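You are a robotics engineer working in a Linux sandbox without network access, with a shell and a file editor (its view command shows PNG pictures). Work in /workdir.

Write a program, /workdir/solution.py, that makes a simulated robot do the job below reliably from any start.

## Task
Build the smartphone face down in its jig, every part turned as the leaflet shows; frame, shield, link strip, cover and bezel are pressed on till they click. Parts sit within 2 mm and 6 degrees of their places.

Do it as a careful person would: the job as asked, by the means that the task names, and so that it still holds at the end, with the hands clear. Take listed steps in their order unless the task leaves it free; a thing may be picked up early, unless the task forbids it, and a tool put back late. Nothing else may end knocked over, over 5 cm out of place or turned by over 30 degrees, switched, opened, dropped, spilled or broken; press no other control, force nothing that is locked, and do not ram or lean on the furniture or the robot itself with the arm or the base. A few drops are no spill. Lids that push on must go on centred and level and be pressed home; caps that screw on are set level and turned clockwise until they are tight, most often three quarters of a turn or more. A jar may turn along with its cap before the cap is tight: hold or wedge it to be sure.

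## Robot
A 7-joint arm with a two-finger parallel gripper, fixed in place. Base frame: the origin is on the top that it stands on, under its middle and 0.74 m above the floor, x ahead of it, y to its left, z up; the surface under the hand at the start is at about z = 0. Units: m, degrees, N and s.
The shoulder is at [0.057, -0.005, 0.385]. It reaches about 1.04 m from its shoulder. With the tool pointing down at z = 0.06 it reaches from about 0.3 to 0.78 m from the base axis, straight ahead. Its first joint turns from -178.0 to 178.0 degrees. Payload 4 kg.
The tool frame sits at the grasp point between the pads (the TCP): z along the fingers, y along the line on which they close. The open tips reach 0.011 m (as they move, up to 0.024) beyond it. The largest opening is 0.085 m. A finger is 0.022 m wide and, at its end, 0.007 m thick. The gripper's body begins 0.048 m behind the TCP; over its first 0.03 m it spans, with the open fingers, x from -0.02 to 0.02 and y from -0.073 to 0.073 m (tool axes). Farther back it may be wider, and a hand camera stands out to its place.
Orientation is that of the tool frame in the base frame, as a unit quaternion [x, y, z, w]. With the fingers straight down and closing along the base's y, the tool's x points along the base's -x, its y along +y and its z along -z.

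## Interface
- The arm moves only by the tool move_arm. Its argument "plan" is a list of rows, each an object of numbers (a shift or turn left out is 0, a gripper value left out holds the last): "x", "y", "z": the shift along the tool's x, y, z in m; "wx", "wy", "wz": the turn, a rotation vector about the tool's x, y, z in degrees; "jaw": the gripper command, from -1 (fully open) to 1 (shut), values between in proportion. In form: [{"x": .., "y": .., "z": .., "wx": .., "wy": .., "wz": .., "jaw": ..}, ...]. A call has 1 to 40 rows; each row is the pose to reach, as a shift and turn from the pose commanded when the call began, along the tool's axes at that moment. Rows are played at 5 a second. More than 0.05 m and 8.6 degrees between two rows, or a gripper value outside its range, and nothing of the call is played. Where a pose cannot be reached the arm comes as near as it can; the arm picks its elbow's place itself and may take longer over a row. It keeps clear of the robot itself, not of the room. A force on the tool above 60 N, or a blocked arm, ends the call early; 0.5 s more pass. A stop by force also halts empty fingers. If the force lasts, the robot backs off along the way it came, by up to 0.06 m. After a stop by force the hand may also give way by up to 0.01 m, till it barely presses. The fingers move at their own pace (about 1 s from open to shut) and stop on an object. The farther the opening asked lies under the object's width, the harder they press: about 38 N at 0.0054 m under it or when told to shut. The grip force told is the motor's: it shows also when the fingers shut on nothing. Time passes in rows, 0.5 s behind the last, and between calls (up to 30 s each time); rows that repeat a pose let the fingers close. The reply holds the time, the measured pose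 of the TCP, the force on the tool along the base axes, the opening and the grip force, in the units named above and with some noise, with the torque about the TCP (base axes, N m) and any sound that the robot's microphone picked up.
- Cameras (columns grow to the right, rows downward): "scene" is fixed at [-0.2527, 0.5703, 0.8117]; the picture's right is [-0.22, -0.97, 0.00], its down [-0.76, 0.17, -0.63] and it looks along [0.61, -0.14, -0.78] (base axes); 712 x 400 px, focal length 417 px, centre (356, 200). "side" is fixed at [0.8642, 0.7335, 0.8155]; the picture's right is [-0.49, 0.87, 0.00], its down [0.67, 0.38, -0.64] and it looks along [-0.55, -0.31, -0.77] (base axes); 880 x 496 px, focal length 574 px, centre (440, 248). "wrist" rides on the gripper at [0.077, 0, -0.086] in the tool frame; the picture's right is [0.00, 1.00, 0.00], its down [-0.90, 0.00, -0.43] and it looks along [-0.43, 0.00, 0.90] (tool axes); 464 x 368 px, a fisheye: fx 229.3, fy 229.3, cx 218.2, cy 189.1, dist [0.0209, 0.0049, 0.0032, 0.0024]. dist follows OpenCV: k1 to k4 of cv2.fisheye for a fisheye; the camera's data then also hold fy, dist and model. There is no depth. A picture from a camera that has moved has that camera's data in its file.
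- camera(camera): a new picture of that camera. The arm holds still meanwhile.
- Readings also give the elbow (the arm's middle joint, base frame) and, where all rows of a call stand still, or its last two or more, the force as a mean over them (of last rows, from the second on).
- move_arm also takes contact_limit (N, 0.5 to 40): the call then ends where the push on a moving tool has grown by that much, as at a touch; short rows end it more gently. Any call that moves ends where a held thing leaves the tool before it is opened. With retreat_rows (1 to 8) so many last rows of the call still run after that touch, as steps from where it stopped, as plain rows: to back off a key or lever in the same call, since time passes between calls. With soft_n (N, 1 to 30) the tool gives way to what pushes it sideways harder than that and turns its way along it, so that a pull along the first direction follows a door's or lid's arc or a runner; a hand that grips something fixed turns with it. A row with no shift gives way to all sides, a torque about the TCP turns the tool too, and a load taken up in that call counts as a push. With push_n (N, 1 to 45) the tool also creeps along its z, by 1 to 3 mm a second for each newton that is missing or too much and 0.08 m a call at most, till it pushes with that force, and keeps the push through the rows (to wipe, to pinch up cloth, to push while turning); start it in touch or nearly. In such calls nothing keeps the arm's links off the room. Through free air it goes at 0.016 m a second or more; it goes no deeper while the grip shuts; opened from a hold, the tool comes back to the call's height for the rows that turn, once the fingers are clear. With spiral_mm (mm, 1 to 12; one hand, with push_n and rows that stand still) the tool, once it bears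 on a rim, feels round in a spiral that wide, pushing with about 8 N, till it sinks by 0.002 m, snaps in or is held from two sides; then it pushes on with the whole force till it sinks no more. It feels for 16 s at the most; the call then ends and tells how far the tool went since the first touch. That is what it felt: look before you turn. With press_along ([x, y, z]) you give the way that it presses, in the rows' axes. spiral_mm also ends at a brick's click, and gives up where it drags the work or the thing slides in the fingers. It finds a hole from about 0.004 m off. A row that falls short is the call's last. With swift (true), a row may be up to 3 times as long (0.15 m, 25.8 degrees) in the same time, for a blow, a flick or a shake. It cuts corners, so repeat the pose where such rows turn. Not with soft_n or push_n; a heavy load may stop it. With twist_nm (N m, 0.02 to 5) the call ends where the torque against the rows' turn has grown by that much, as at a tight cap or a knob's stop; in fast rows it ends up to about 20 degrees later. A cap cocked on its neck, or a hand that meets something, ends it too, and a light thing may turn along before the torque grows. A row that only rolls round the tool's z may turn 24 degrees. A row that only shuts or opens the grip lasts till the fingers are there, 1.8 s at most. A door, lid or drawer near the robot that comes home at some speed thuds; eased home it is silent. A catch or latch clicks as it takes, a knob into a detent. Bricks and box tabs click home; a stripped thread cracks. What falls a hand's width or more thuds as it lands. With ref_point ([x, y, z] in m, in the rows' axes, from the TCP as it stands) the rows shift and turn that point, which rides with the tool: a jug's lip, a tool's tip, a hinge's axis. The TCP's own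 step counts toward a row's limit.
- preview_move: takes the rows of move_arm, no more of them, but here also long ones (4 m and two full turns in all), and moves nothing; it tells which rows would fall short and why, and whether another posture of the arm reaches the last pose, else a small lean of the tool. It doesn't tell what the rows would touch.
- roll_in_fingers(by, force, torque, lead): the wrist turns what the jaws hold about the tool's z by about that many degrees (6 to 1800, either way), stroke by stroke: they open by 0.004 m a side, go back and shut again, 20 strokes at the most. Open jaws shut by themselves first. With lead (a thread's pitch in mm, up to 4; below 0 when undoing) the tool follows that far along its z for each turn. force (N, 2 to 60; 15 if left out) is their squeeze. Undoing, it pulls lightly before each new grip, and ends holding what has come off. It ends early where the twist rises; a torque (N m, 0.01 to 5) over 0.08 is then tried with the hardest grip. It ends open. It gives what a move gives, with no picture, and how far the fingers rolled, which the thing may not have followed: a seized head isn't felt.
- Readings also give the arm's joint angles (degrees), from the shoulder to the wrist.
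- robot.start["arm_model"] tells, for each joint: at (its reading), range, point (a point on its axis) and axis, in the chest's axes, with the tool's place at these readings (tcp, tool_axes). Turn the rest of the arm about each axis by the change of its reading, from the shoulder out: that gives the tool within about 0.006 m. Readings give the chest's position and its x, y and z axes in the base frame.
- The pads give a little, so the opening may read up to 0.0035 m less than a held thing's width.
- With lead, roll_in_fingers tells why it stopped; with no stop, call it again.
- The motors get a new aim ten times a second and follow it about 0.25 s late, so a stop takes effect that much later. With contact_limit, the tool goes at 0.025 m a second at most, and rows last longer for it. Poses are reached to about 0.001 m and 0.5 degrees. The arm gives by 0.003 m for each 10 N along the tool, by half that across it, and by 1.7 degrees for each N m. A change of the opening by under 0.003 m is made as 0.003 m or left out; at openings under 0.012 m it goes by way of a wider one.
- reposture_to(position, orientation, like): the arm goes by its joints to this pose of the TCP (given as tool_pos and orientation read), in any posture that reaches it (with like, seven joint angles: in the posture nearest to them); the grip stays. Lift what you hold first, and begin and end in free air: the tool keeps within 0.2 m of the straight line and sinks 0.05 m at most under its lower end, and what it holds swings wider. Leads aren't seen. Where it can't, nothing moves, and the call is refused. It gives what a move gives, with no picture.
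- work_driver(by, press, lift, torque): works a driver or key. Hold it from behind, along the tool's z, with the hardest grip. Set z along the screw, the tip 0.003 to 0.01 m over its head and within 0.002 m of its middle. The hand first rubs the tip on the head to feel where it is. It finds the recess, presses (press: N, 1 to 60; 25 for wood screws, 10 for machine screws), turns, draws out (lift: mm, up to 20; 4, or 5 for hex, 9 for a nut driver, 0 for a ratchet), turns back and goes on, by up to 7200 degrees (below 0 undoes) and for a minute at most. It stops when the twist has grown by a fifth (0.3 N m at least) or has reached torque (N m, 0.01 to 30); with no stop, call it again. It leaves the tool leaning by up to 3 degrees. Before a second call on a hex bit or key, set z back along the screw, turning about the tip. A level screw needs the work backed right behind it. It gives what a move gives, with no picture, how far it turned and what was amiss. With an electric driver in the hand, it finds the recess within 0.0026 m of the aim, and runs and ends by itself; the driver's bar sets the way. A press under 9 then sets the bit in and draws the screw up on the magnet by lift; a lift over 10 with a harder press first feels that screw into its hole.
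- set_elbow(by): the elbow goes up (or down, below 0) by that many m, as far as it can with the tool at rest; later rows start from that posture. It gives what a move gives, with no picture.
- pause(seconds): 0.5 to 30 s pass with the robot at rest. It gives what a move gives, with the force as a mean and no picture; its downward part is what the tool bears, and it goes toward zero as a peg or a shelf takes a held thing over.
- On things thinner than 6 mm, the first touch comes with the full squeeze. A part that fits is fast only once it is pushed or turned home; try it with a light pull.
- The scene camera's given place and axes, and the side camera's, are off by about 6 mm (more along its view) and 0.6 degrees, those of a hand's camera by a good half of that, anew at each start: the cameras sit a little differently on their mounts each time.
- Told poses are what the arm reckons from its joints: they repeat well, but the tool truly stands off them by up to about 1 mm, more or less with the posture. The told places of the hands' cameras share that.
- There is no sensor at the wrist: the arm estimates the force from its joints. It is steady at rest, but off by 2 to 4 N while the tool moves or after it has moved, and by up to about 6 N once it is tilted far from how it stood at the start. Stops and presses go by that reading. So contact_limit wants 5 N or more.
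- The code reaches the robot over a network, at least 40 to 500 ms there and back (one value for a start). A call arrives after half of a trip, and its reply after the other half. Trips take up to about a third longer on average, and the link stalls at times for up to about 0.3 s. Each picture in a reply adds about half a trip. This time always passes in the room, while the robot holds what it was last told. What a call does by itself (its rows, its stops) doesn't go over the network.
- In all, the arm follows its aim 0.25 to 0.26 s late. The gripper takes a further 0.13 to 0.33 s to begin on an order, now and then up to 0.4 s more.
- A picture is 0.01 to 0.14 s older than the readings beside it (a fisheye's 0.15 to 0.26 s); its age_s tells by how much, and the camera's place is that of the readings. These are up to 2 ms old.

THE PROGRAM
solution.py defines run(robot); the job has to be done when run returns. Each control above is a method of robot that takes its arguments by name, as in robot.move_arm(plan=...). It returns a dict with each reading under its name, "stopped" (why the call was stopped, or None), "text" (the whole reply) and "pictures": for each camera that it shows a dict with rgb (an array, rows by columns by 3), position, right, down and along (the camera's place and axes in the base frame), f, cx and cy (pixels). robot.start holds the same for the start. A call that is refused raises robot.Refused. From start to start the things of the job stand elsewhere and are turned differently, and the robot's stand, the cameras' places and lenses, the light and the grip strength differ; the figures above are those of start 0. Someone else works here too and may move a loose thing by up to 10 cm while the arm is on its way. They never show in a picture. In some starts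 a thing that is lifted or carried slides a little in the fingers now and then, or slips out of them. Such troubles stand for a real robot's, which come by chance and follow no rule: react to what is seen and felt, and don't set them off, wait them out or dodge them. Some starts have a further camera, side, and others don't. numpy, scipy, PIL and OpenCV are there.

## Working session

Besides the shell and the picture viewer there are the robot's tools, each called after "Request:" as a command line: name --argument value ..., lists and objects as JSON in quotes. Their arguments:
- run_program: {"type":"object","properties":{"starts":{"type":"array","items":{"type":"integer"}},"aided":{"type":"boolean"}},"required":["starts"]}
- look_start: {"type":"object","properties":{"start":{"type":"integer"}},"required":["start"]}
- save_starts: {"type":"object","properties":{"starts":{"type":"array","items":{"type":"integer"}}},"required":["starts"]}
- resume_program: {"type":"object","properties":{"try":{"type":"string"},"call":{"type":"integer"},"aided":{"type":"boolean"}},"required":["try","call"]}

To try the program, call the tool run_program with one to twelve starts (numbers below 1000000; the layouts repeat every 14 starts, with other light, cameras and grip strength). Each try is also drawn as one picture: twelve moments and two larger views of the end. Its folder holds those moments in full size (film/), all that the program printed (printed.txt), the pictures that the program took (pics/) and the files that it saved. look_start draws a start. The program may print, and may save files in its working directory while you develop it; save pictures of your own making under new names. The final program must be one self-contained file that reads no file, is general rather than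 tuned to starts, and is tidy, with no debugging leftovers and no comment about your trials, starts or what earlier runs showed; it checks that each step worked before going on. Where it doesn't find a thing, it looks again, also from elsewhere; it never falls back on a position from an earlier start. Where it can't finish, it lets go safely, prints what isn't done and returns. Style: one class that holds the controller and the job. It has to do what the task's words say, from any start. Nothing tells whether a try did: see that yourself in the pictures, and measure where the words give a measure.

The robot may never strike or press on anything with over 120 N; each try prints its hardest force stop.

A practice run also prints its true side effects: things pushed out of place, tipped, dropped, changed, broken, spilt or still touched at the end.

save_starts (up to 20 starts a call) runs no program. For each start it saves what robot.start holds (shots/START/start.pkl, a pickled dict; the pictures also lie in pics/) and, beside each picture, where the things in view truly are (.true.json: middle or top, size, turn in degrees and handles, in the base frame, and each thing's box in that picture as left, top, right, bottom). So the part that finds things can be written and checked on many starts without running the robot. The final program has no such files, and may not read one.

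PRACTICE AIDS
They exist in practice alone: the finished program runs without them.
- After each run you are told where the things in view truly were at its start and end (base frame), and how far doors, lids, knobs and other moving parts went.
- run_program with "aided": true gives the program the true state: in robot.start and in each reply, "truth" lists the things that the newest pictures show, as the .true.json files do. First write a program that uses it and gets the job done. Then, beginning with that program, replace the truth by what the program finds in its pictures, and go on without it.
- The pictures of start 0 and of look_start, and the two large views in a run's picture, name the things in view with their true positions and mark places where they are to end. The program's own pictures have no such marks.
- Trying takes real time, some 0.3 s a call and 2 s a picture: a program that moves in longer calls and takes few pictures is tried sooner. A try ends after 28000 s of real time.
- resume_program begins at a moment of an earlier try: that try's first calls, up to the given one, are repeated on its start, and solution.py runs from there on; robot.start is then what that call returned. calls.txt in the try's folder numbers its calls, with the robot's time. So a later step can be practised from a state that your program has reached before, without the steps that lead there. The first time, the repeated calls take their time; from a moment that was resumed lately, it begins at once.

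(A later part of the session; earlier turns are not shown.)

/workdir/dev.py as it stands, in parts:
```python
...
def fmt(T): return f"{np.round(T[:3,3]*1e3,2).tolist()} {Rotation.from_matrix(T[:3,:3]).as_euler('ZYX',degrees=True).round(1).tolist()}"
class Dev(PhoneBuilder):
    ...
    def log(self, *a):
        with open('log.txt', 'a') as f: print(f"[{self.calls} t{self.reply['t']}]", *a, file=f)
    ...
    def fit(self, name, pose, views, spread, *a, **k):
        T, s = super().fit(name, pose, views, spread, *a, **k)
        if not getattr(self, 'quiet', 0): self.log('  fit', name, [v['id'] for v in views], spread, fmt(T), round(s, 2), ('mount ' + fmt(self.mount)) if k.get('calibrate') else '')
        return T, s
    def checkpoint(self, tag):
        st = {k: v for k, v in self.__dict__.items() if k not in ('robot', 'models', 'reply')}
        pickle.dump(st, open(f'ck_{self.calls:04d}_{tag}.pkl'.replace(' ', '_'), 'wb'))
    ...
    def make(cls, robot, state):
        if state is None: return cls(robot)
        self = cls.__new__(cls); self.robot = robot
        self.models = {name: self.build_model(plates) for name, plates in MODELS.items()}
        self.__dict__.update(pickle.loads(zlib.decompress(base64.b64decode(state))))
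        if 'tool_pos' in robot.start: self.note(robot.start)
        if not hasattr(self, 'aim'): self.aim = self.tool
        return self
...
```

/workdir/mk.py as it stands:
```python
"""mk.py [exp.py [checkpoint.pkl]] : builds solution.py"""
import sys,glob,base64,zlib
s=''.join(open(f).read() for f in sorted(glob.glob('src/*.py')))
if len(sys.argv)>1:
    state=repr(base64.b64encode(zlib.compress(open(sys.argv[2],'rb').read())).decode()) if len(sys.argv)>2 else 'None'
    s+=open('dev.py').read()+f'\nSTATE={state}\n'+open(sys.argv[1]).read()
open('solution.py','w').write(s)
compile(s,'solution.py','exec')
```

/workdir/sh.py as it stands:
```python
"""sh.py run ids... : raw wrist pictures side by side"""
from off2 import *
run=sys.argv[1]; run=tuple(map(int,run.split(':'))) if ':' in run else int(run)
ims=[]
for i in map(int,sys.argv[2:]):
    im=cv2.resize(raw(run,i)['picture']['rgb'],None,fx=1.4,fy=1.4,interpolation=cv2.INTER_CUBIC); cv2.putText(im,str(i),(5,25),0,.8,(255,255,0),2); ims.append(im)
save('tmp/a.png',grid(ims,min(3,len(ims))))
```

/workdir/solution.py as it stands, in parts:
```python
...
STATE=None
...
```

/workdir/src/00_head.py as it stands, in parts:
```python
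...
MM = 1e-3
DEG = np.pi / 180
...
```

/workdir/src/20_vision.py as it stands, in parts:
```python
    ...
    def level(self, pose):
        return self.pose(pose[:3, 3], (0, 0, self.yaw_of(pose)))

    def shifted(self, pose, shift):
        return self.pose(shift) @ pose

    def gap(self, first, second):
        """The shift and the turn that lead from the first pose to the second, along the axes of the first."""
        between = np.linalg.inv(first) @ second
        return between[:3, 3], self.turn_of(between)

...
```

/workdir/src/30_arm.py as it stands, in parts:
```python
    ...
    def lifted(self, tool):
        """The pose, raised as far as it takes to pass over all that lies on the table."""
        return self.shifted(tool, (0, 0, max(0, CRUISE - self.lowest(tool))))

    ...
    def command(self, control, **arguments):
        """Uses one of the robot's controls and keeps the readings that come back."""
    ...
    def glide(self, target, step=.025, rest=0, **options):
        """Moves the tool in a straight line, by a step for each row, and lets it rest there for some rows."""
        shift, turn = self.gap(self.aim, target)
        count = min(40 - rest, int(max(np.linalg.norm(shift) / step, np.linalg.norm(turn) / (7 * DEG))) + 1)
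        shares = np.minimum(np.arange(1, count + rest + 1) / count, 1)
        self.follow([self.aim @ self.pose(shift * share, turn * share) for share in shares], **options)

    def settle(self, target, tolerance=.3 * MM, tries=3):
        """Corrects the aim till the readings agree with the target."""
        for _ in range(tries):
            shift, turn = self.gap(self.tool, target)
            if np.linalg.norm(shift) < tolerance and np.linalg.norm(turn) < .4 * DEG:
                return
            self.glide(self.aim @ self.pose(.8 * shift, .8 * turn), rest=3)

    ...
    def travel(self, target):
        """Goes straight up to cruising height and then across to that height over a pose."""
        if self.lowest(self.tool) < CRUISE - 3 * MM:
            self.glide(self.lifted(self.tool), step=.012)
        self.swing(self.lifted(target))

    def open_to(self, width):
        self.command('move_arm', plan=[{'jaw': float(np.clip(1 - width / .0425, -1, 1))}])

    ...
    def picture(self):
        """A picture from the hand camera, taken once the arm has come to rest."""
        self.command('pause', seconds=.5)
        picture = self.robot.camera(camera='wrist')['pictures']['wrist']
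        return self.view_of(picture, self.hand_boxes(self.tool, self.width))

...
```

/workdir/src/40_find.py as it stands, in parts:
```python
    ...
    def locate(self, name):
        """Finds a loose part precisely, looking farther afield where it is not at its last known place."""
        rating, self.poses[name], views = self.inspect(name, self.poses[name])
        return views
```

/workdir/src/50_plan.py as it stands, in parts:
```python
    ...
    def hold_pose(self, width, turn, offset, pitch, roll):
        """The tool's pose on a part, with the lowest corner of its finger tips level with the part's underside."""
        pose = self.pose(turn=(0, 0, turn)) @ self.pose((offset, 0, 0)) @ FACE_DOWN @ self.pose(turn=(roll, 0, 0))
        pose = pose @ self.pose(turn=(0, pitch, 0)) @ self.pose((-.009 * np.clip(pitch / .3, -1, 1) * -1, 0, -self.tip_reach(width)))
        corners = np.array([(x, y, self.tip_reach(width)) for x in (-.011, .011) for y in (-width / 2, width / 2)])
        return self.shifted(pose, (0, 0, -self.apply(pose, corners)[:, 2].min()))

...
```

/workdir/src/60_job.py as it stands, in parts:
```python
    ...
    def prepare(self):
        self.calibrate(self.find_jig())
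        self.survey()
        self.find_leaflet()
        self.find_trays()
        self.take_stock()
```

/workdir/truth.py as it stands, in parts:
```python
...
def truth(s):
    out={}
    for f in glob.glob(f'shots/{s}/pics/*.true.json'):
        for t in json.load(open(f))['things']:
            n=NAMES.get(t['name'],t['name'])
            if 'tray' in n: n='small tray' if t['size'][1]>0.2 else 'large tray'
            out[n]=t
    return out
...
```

View /workdir/tmp/a.png

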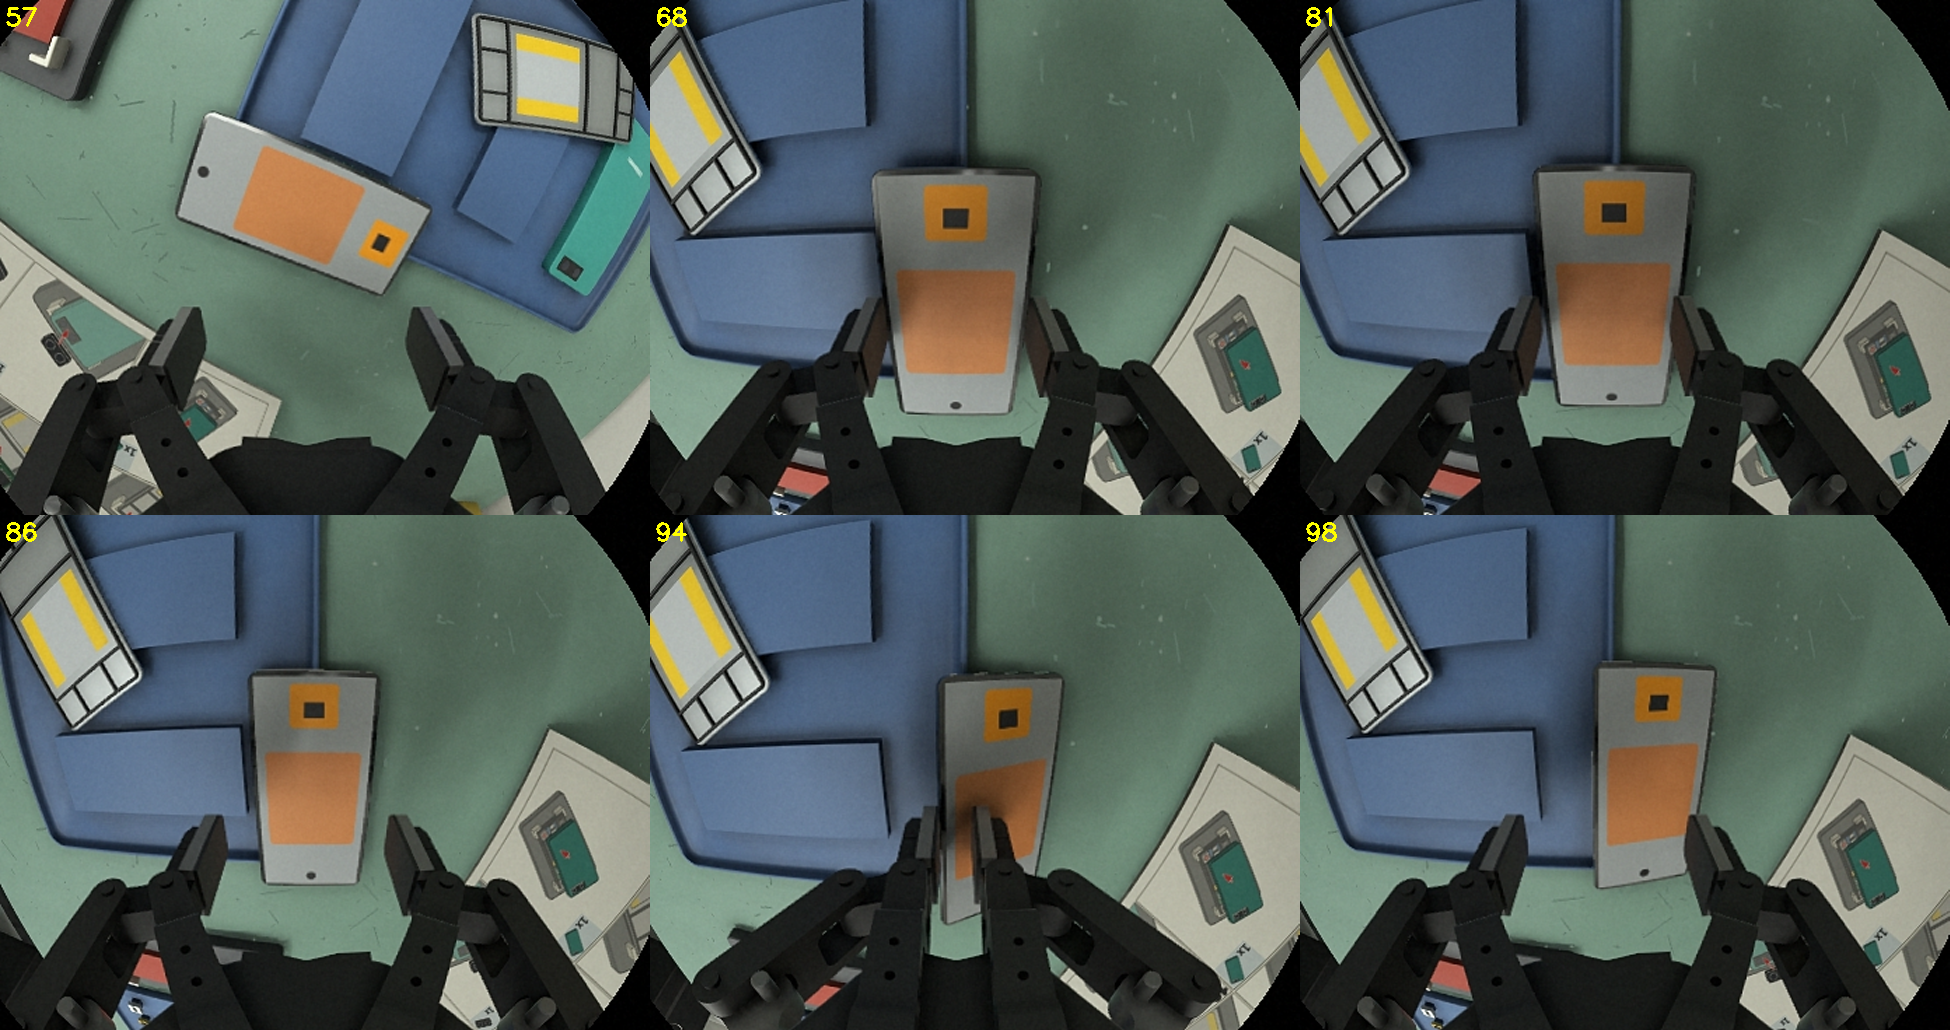

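```bash
cd /workdir; cat > e_g3.py <<'E'
def test(b,name,turn,cases):
    b.open_to(.085); b.quiet=1; b.locate(name)
    x,y,W,L,_,flank=b.models[name]['shape'][0]; w=L if turn%180==0 else W
    D=b.level(b.poses[name]); b.log('=====',name,fmt(b.poses[name]))
    turn=min((turn,turn+180),key=lambda t:np.linalg.norm(b.gap(b.tool,D@b.hold_pose(w,t*DEG,0,0,0))[1]))
    b.open_to(w+.008); b.travel(D@b.hold_pose(w,turn*DEG,0,0,0))
    for lift,sq in cases:
        tool=b.shifted(D@b.hold_pose(w,turn*DEG,0,0,0),(0,0,lift*MM))
        b.glide(b.shifted(tool,(0,0,.008)),step=.012); b.glide(tool,step=.002,rest=3); b.settle(tool)
        at=np.round((np.linalg.inv(tool)@b.tool)[:3,3]*1e3,1).tolist()
        b.open_to(w-sq*MM); c=(b.width,b.reply['gripper_force'],b.force.tolist(),b.reply['stopped'])
        G=np.linalg.inv(b.tool)@D
        b.glide(b.shifted(b.aim,(0,0,.008)),step=.002,rest=2); st=b.reply['stopped']; l=(b.width,b.reply['gripper_force'])
        v=b.picture(); b.held=name
        T,s=b.fit(name,b.tool@G,[v],(2,2,2,3,3,2)); b.held=None
        b.log('T',lift,sq,'at',at,'closed',c,'lifted',l,'LOST' if st else '',fmt(np.linalg.inv(b.tool@G)@T),round(s,2),v['id'])
        if not st: b.glide(b.shifted(b.aim,(0,0,-.0078)),step=.002,rest=2)
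        b.open_to(w+.008)
        b.glide(b.shifted(tool,(0,0,.02)),step=.005)
        v=b.picture()
        D,s=b.fit(name,D,[v],(4,4,.05,.1,.1,6))
        if s<.4: b.log('gone',s); break
    b.glide(b.lifted(b.aim),step=.01)
def run(robot):
    b=Dev.make(robot,STATE)
    try:
        b.quiet=1; b.prepare()
        b.command('pause',seconds=.5); b.checkpoint('survey')
        test(b,'display',90,((-4,2),(-4,60),(-1.5,2),(-1.5,60),(0,2),(0,4),(1,2),(1.7,2),(2.2,1.5),(0,60),(1,4)))
        test(b,'motor',0,((0,2),(2.3,2),(2.3,4),(4,2),(2.3,60)))
        test(b,'charging board',0,((0,2),(1,2),(1.7,2),(2.2,1.5),(1,4),(0,60)))
        test(b,'link strip',90,((-1,2),(0,2),(.6,2),(-1,60)))
    except Exception: traceback.print_exc()
E
python3 mk.py e_g3.py
```

```text
(no output)
```

Request:
run_program --starts '[12,26]'

```text
start 12: the program ran to its end; ended at 597 s after 369 calls; force stops 0; side effects: none; picture: runs/013_start12/film.png
truly, at the start (base frame, m): display panel middle [0.629, 0.308, 0.013], turned 178.0 degrees; black loudspeaker middle [0.251, 0.324, 0.014], turned 178.0 degrees; blue charging board middle [0.197, 0.326, 0.013], turned 178.0 degrees; vibration motor middle [0.203, 0.388, 0.014], turned 178.0 degrees; green main board middle [0.244, 0.262, 0.014], turned 178.0 degrees; white earpiece middle [0.351, 0.383, 0.014], turned 178.0 degrees; gold camera middle [0.301, 0.384, 0.014], turned 178.0 degrees; silver camera middle [0.253, 0.386, 0.015], turned 178.0 degrees; flat phone battery middle [0.579, 0.466, 0.002], turned -73.0 degrees; phone frame middle [0.727, 0.363, 0.013], turned 129.0 degrees; copper shield middle [0.171, 0.264, 0.012], turned 178.0 degrees; orange link strip middle [0.134, 0.356,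 0.012], turned 178.0 degrees; teal phone cover middle [0.814, 0.299, 0.009], turned 177.0 degrees; camera bezel middle [0.322, 0.336, 0.013], turned 178.0 degrees; blue parts tray middle [0.241, 0.324, 0.007], turned 178.0 degrees; phone jig middle [0.49, 0.305, 0.013], turned 180.0 degrees
truly, at the end (base frame, m): display panel middle [0.648, 0.308, 0.013], turned -179.0 degrees; black loudspeaker middle [0.251, 0.324, 0.014], turned 178.0 degrees; blue charging board middle [0.196, 0.338, 0.01], turned 178.0 degrees; vibration motor middle [0.203, 0.385, 0.014], turned 180.0 degrees; green main board middle [0.244, 0.262, 0.014], turned 178.0 degrees; white earpiece middle [0.351, 0.383, 0.014], turned 178.0 degrees; gold camera middle [0.301, 0.384, 0.014], turned 178.0 degrees; silver camera middle [0.253, 0.386, 0.015], turned 178.0 degrees; flat phone battery middle [0.579, 0.466, 0.002], turned -73.0 degrees; phone frame middle [0.743, 0.365, 0.013], turned 133.0 degrees; copper shield middle [0.171, 0.265, 0.012], turned 178.0 degrees; orange link strip middle [0.147, 0.355, 0.005], turned 178.0 degrees; teal phone cover middle [0.813, 0.299, 0.009], turned 177.0 degrees; camera bezel middle [0.322, 0.336, 0.013], turned 178.0 degrees; blue parts tray middle [0.241, 0.324, 0.007], turned 178.0 degrees; phone jig middle [0.49, 0.305, 0.013], turned 180.0 degrees

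start 26: the program ran to its end; ended at 686 s after 376 calls; force stops 0; side effects: none; picture: runs/013_start26/film.png
truly, at the start (base frame, m): display panel middle [0.629, 0.308, 0.013], turned 178.0 degrees; black loudspeaker middle [0.251, 0.324, 0.014], turned 178.0 degrees; blue charging board middle [0.197, 0.326, 0.013], turned 178.0 degrees; vibration motor middle [0.203, 0.388, 0.014], turned 178.0 degrees; green main board middle [0.244, 0.262, 0.014], turned 178.0 degrees; white earpiece middle [0.351, 0.383, 0.014], turned 178.0 degrees; gold camera middle [0.301, 0.384, 0.014], turned 178.0 degrees; silver camera middle [0.253, 0.386, 0.015], turned 178.0 degrees; flat phone battery middle [0.579, 0.466, 0.002], turned -73.0 degrees; phone frame middle [0.727, 0.363, 0.013], turned 129.0 degrees; copper shield middle [0.171, 0.264, 0.012], turned 178.0 degrees; orange link strip middle [0.134, 0.356, 0.012], turned 178.0 degrees; teal phone cover middle [0.814, 0.299, 0.009], turned 177.0 degrees; camera bezel middle [0.322, 0.336, 0.013], turned 178.0 degrees; smartphone leaflet middle [0.426, 0.054, 0.133], turned 173.0 degrees
truly, at the end (base frame, m): display panel middle [0.641, 0.306, 0.013], turned -178.0 degrees; black loudspeaker middle [0.251, 0.323, 0.014], turned 178.0 degrees; blue charging board middle [0.198, 0.319, 0.013], turned 179.0 degrees; vibration motor middle [0.203, 0.383, 0.014], turned 176.0 degrees; green main board middle [0.245, 0.261, 0.014], turned 178.0 degrees; white earpiece middle [0.351, 0.382, 0.014], turned 178.0 degrees; gold camera middle [0.301, 0.384, 0.014], turned 178.0 degrees; silver camera middle [0.253, 0.385, 0.015], turned 178.0 degrees; flat phone battery middle [0.579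, 0.466, 0.002], turned -73.0 degrees; phone frame middle [0.734, 0.363, 0.013], turned 131.0 degrees; copper shield middle [0.172, 0.263, 0.012], turned 178.0 degrees; orange link strip middle [0.134, 0.354, 0.012], turned 178.0 degrees; teal phone cover middle [0.814, 0.299, 0.009], turned 177.0 degrees; camera bezel middle [0.322, 0.335, 0.013], turned 178.0 degrees; blue parts tray middle [0.241, 0.323, 0.007], turned 178.0 degrees; phone jig middle [0.49, 0.305, 0.013], turned -180.0 degrees
```

```bash
cd /workdir; for s in 12 26; do echo == $s; grep -v '^\[.*  !' runs/013_start$s/log.txt | cut -c1-230; cat runs/013_start$s/printed.txt; done
```

```text
== 12
[45 t96.8]   refused reposture_to was refused: it found no way there; nothing moved [0.05094736499685558, 0.34207378434098296, 0.18246595976125599] [ 91.  26.   0. 124.  -0.  30. -91.]
[58 t138.0] ===== display [628.74, 308.66, 11.05] [178.0, 0.0, -0.0]
[69 t156.1] T -4 2 at [0.1, -0.7, 0.6] closed (0.0598, 5.8, [0.29, -0.19, 0.73], None) lifted (0.0598, 6.1)  [0.81, 0.39, 0.14] [0.2, -0.0, -0.2] 0.82 69
[83 t176.7] T -4 60 at [0.2, -0.4, 0.4] closed (0.0598, 40.2, [-2.06, -1.24, 1.22], None) lifted (0.0598, 39.8)  [0.76, 0.46, 0.19] [0.2, 0.1, -0.0] 0.77 83
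[97 t197.1] T -1.5 2 at [-0.6, 0.5, 0.1] closed (0.0598, 8.0, [-1.45, -0.63, 1.5], None) lifted (0.0598, 8.0)  [1.8, 0.14, -0.07] [0.6, -0.1, 0.3] 0.84 97
[109 t214.4] T -1.5 60 at [0.2, -0.0, -0.0] closed (0.0598, 38.9, [-1.07, 1.56, 1.4], None) lifted (0.0598, 39.5)  [1.19, -0.76, -0.17] [0.3, 0.3, 0.3] 0.81 109
[121 t230.8] T 0 2 at [-0.1, -0.2, 0.1] closed (0.0598, 8.4, [-1.8, 1.29, 0.48], None) lifted (0.0598, 7.5)  [0.95, 0.43, 0.06] [0.2, 0.1, 0.3] 0.81 121
[135 t250.5] T 0 4 at [-0.3, -0.0, 0.1] closed (0.0598, 15.5, [-2.42, 0.25, 1.31], None) lifted (0.0598, 16.0)  [0.54, -0.24, 0.07] [0.1, -0.4, 0.9] 0.84 135
[149 t269.3] T 1 2 at [-0.2, 0.2, 0.1] closed (0.0598, 4.6, [-0.51, -1.13, 1.36], None) lifted (0.0585, 0.1) LOST [0.25, 0.35, -5.71] [0.4, 0.1, 0.1] 0.85 149
[162 t286.6] T 1.7 2 at [0.3, 0.1, 0.2] closed (0.0592, 1.7, [-0.2, -0.53, 2.79], None) lifted (0.0585, 0.1)  [0.71, 0.72, -7.05] [0.3, 0.2, -0.1] 0.84 162
[175 t304.3] T 2.2 1.5 at [0.1, 0.1, 0.2] closed (0.0588, 0.6, [-0.43, -0.37, 3.89], None) lifted (0.0585, 0.1)  [0.94, 0.56, -7.3] [0.3, 0.4, -0.0] 0.85 175
[189 t323.8] T 0 60 at [-0.4, -0.3, -0.0] closed (0.0, 31.8, [-2.25, 0.18, 6.07], 'stopped in row 1: the held thing left the tool; the commanded pose is now the measured one') lifted (0.0, 31.8) LOST [-0.39, -0.5, -2.49] [0.6, -1.
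[193 t328.5] gone 0.1467545994549932
[201 t345.7] ===== motor [202.66, 387.55, 11.45] [178.2, 0.0, 0.0]
[210 t361.4] T 0 2 at [0.1, 0.0, -0.1] closed (0.0153, 6.9, [-0.03, -0.5, -0.7], None) lifted (0.0153, 7.1)  [-0.62, 0.27, 0.28] [0.3, 1.2, -0.9] 0.82 210
[224 t380.5] T 2.3 2 at [-0.0, 0.4, 0.2] closed (0.0153, 7.6, [-2.05, -1.69, 0.95], None) lifted (0.0153, 8.1)  [0.2, 0.74, 0.38] [0.2, 0.4, -0.6] 0.86 224
[238 t400.7] T 2.3 4 at [-0.4, 0.3, -0.5] closed (0.0156, 20.6, [-1.54, -0.34, 0.32], None) lifted (0.0156, 20.6)  [0.11, 0.88, -0.47] [0.3, 0.5, -0.2] 0.9 238
[249 t415.5] T 4 2 at [0.1, 0.1, -0.1] closed (0.0122, 0.1, [-0.99, 1.17, 1.64], None) lifted (0.0122, 0.0)  [-2.72, 0.75, -3.58] [-0.2, 2.2, -0.4] 0.87 249
[263 t435.2] T 2.3 60 at [0.5, 0.4, -0.1] closed (0.0153, 41.3, [-1.47, -0.55, 0.51], None) lifted (0.0153, 41.0)  [0.75, 0.48, -1.23] [0.1, -0.3, 0.3] 0.93 263
[276 t458.4] ===== charging board [196.68, 325.9, 11.56] [178.4, 0.0, 0.0]
[288 t476.9] T 0 2 at [-0.0, 0.1, 0.7] closed (0.0156, 6.8, [-1.44, 0.74, 0.78], None) lifted (0.0156, 7.1)  [0.56, -0.65, -0.23] [0.4, -2.0, 0.0] 0.66 288
[302 t496.2] T 1 2 at [-0.6, 0.2, 0.2] closed (0.0153, 7.5, [-2.67, 0.39, 0.33], None) lifted (0.0153, 8.3)  [-0.53, -0.84, -0.37] [0.2, -1.1, 0.1] 0.69 302
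[316 t515.9] T 1.7 2 at [0.3, 0.6, 0.1] closed (0.0156, 7.6, [-1.68, -0.65, 0.16], None) lifted (0.0156, 8.1)  [-0.11, -0.95, -0.21] [-0.6, -1.1, -0.1] 0.71 316
[327 t530.3] T 2.2 1.5 at [-0.1, 0.1, 0.2] closed (0.0129, 0.5, [-0.29, -1.18, 1.25], None) lifted (0.0129, 0.0)  [0.0, 3.86, -0.31] [0.9, -0.1, -0.0] 0.17 327
[332 t536.8] gone 0.1342947314499161
[340 t556.5] ===== link strip [133.56, 355.6, 11.19] [178.6, 0.0, 0.0]
[349 t571.4] T -1 2 at [-0.0, -0.1, 0.2] closed (0.0099, 22.1, [-1.66, 0.86, 1.14], None) lifted (0.0037, 0.1) LOST [0.56, 1.56, -2.58] [1.7, -0.4, -1.4] 0.68 349
[362 t588.3] T 0 2 at [0.2, 0.2, 0.6] closed (0.0085, 2.0, [-1.58, 0.33, 2.5], None) lifted (0.0082, 0.0)  [0.81, 1.55, -3.77] [1.4, -0.4, 1.4] 0.86 362
[367 t594.9] gone 0.2102040048775577
== 26
[57 t151.5] ===== display [629.35, 307.38, 10.59] [177.4, 0.0, -0.0]
[65 t177.6] T -4 2 at [-0.0, 0.1, 0.0] closed (0.0602, 5.0, [1.25, 0.42, -0.4], None) lifted (0.0602, 5.2)  [-0.5, -0.11, -0.51] [0.0, 0.2, 0.2] 0.66 65
[79 t200.2] T -4 60 at [0.2, -0.1, -0.4] closed (0.0602, 43.7, [-0.36, 1.69, 0.27], None) lifted (0.0602, 44.2)  [-0.58, -0.15, -0.42] [-0.0, -0.0, 0.1] 0.69 79
[93 t222.4] T -1.5 2 at [0.2, -0.6, -0.2] closed (0.0605, 11.7, [0.26, 0.54, 1.17], None) lifted (0.0605, 11.7)  [-1.04, 0.2, -0.14] [0.4, -0.2, -0.0] 0.7 93
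[107 t244.7] T -1.5 60 at [-0.2, -0.1, -0.5] closed (0.0602, 43.7, [0.53, 1.34, 1.81], None) lifted (0.0602, 43.8)  [-0.56, -0.32, -0.25] [0.1, -0.0, 0.1] 0.68 107
[121 t266.1] T 0 2 at [0.2, -0.1, -0.1] closed (0.0602, 7.9, [0.25, 1.67, -0.47], None) lifted (0.0602, 8.1)  [-0.62, -0.2, -0.29] [0.1, 0.5, -0.1] 0.74 121
[135 t287.1] T 0 4 at [-0.4, -0.2, -0.5] closed (0.0602, 17.4, [-0.6, 2.1, -1.24], None) lifted (0.0557, 0.1) LOST [-2.94, -0.13, -5.17] [0.9, -0.4, 0.1] 0.72 135
[145 t301.8] T 1 2 at [-0.0, -0.1, 0.1] closed (0.0576, 0.3, [-0.32, 1.01, 2.06], 'stopped in row 1: the held thing left the tool; the commanded pose is now the measured one') lifted (0.0576, 0.1)  [-0.93, 1.44, 2.6] [0.8, -2.5, -
[150 t309.2] gone 0.26177510259733555
[158 t327.6] ===== motor [203.21, 386.57, 10.67] [177.7, -0.0, 0.0]
[170 t350.1] T 0 2 at [-0.6, 0.5, -0.3] closed (0.0154, 12.5, [0.99, 1.97, 0.74], None) lifted (0.0154, 12.5)  [-0.04, 1.39, -0.24] [-0.1, 1.7, 0.6] 0.79 170
[184 t371.4] T 2.3 2 at [-0.1, 0.6, -0.2] closed (0.0157, 9.1, [-0.01, 0.28, 0.58], None) lifted (0.0157, 9.8)  [-0.2, 1.27, -0.1] [0.2, 2.1, -0.3] 0.74 184
[195 t388.9] T 2.3 4 at [0.2, -0.0, -0.2] closed (0.0154, 21.8, [2.26, 0.88, -0.46], None) lifted (0.0154, 23.0)  [-0.13, 0.53, -0.68] [0.6, 1.4, -0.3] 0.76 195
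[209 t410.6] T 4 2 at [-0.1, 0.5, 0.0] closed (0.0125, 0.1, [-0.54, 1.31, 1.87], None) lifted (0.0125, 0.0)  [-2.45, 0.82, -3.86] [0.2, 2.8, 0.1] 0.72 209
[223 t432.5] T 2.3 60 at [0.0, 0.2, 0.4] closed (0.0154, 44.5, [0.45, 2.34, 1.56], None) lifted (0.0154, 44.5)  [0.09, 0.97, -0.63] [0.4, 0.7, 0.1] 0.73 223
[236 t458.2] ===== charging board [197.51, 324.99, 10.55] [178.6, 0.0, 0.0]
[245 t474.2] T 0 2 at [-0.1, 0.0, -0.1] closed (0.0154, 12.3, [0.31, 2.35, 0.13], None) lifted (0.0154, 12.6)  [0.97, 0.71, 0.2] [0.0, -1.6, -0.9] 0.53 245
[257 t491.8] T 1 2 at [-0.3, -0.1, 0.0] closed (0.0154, 9.0, [0.99, 2.5, -0.18], None) lifted (0.0154, 9.5)  [-0.08, 0.67, 0.66] [-0.0, -2.3, -0.8] 0.55 257
[271 t513.3] T 1.7 2 at [0.4, -0.4, -0.1] closed (0.0157, 13.1, [0.68, 1.2, -0.18], None) lifted (0.0157, 12.7)  [0.84, 1.26, 0.17] [-0.3, -1.5, -0.8] 0.58 271
[285 t534.9] T 2.2 1.5 at [-0.3, -0.1, -0.2] closed (0.0157, 9.1, [1.27, 0.54, 0.07], None) lifted (0.0157, 9.6)  [0.72, 1.07, 0.88] [-0.1, -1.5, -0.8] 0.58 285
[299 t556.4] T 1 4 at [0.4, -0.7, 0.2] closed (0.0154, 21.9, [1.36, 1.0, -0.99], None) lifted (0.0154, 22.2)  [0.47, 1.3, -0.13] [0.2, -1.8, -1.0] 0.51 299
[313 t577.9] T 0 60 at [0.2, -0.2, 0.1] closed (0.0157, 45.4, [0.61, 2.26, 1.48], None) lifted (0.0157, 44.8)  [-0.39, 0.98, -0.06] [-0.1, -1.0, -0.5] 0.47 313
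[326 t606.5] ===== link strip [134.2, 353.71, 10.89] [178.2, 0.0, 0.0]
[335 t623.4] T -1 2 at [-0.2, -0.2, 0.1] closed (0.0099, 8.8, [0.08, -0.48, 1.1], None) lifted (0.0099, 9.1)  [-0.82, 0.55, 0.99] [-0.2, -0.2, 1.2] 0.7 335
[347 t641.6] T 0 2 at [0.1, -0.2, 0.2] closed (0.0067, 0.1, [-0.24, 0.91, 1.65], None) lifted (0.007, 0.1)  [0.28, 1.94, -1.28] [-1.5, -0.3, -0.3] 0.72 347
[359 t659.8] T 0.6 2 at [0.1, -0.0, -0.2] closed (0.0083, 0.0, [-0.02, 0.5, 0.71], None) lifted (0.0083, 0.1)  [-0.74, 1.39, -1.95] [-0.6, -0.1, -1.4] 0.71 359
[370 t676.6] T -1 60 at [0.1, 0.1, -0.0] closed (0.0099, 45.0, [-0.58, 0.2, 1.11], None) lifted (0.0099, 44.8)  [-0.29, 2.69, 1.38] [-0.2, 0.1, -1.8] 0.69 370
```

```bash
cd /workdir; python3 -c "
from truth import *
T=truth(12)
for n,t in T.items(): print(n,{k:v for k,v in t.items() if k not in ('name','box')})
"; python3 sh.py 13:12 210 249 288 316 349 362
```

```text
display {'centre': [0.629, 0.308, 0.013], 'size': [0.06, 0.126, 0.003], 'yaw': 178.0, 'tilt': 0, 'foot_top_z': [0.011, 0.014]}
loudspeaker {'centre': [0.251, 0.324, 0.014], 'size': [0.015, 0.015, 0.006], 'yaw': 178.0, 'tilt': 0, 'foot_top_z': [0.011, 0.017]}
charging board {'centre': [0.197, 0.326, 0.013], 'size': [0.02, 0.015, 0.005], 'yaw': 178.0, 'tilt': 0, 'foot_top_z': [0.011, 0.016]}
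motor {'centre': [0.203, 0.388, 0.014], 'size': [0.013, 0.015, 0.006], 'yaw': 178.0, 'tilt': 0, 'foot_top_z': [0.011, 0.017]}
main board {'centre': [0.244, 0.262, 0.014], 'size': [0.052, 0.026, 0.006], 'yaw': 178.0, 'tilt': 0, 'foot_top_z': [0.011, 0.017]}
earpiece {'centre': [0.351, 0.383, 0.014], 'size': [0.021, 0.015, 0.006], 'yaw': 178.0, 'tilt': 0, 'foot_top_z': [0.011, 0.017]}
gold camera {'centre': [0.301, 0.384, 0.014], 'size': [0.013, 0.015, 0.007], 'yaw': 178.0, 'tilt': 0, 'foot_top_z': [0.011, 0.018]}
silver camera {'centre': [0.253, 0.386, 0.015], 'size': [0.015, 0.015, 0.007], 'yaw': 178.0, 'tilt': 0, 'foot_top_z': [0.011, 0.018]}
battery {'centre': [0.579, 0.466, 0.002], 'size': [0.052, 0.055, 0.005], 'yaw': -73.0, 'tilt': 0, 'foot_top_z': [0.0, 0.005]}
frame {'centre': [0.727, 0.363, 0.013], 'size': [0.06, 0.126, 0.005], 'yaw': 129.0, 'tilt': 0, 'foot_top_z': [0.011, 0.016]}
shield {'centre': [0.171, 0.264, 0.012], 'size': [0.019, 0.02, 0.003], 'yaw': 178.0, 'tilt': 0, 'foot_top_z': [0.011, 0.014]}
link strip {'centre': [0.134, 0.356, 0.012], 'size': [0.012, 0.074, 0.002], 'yaw': 178.0, 'tilt': 0, 'foot_top_z': [0.011, 0.013]}
cover {'centre': [0.814, 0.299, 0.009], 'size': [0.06, 0.126, 0.011], 'yaw': 177.0, 'tilt': 0, 'foot_top_z': [0.004, 0.015]}
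bezel {'centre': [0.322, 0.336, 0.013], 'size': [0.03, 0.014, 0.004], 'yaw': 178.0, 'tilt': 0, 'foot_top_z': [0.011, 0.015]}
small tray {'centre': [0.241, 0.324, 0.007], 'size': [0.3, 0.21, 0.014], 'yaw': 178.0, 'tilt': 0, 'foot_top_z': [0.0, 0.014]}
jig {'centre': [0.49, 0.305, 0.013], 'size': [0.1, 0.166, 0.026], 'yaw': 180.0, 'tilt': 0, 'foot_top_z': [0.0, 0.026]}
```

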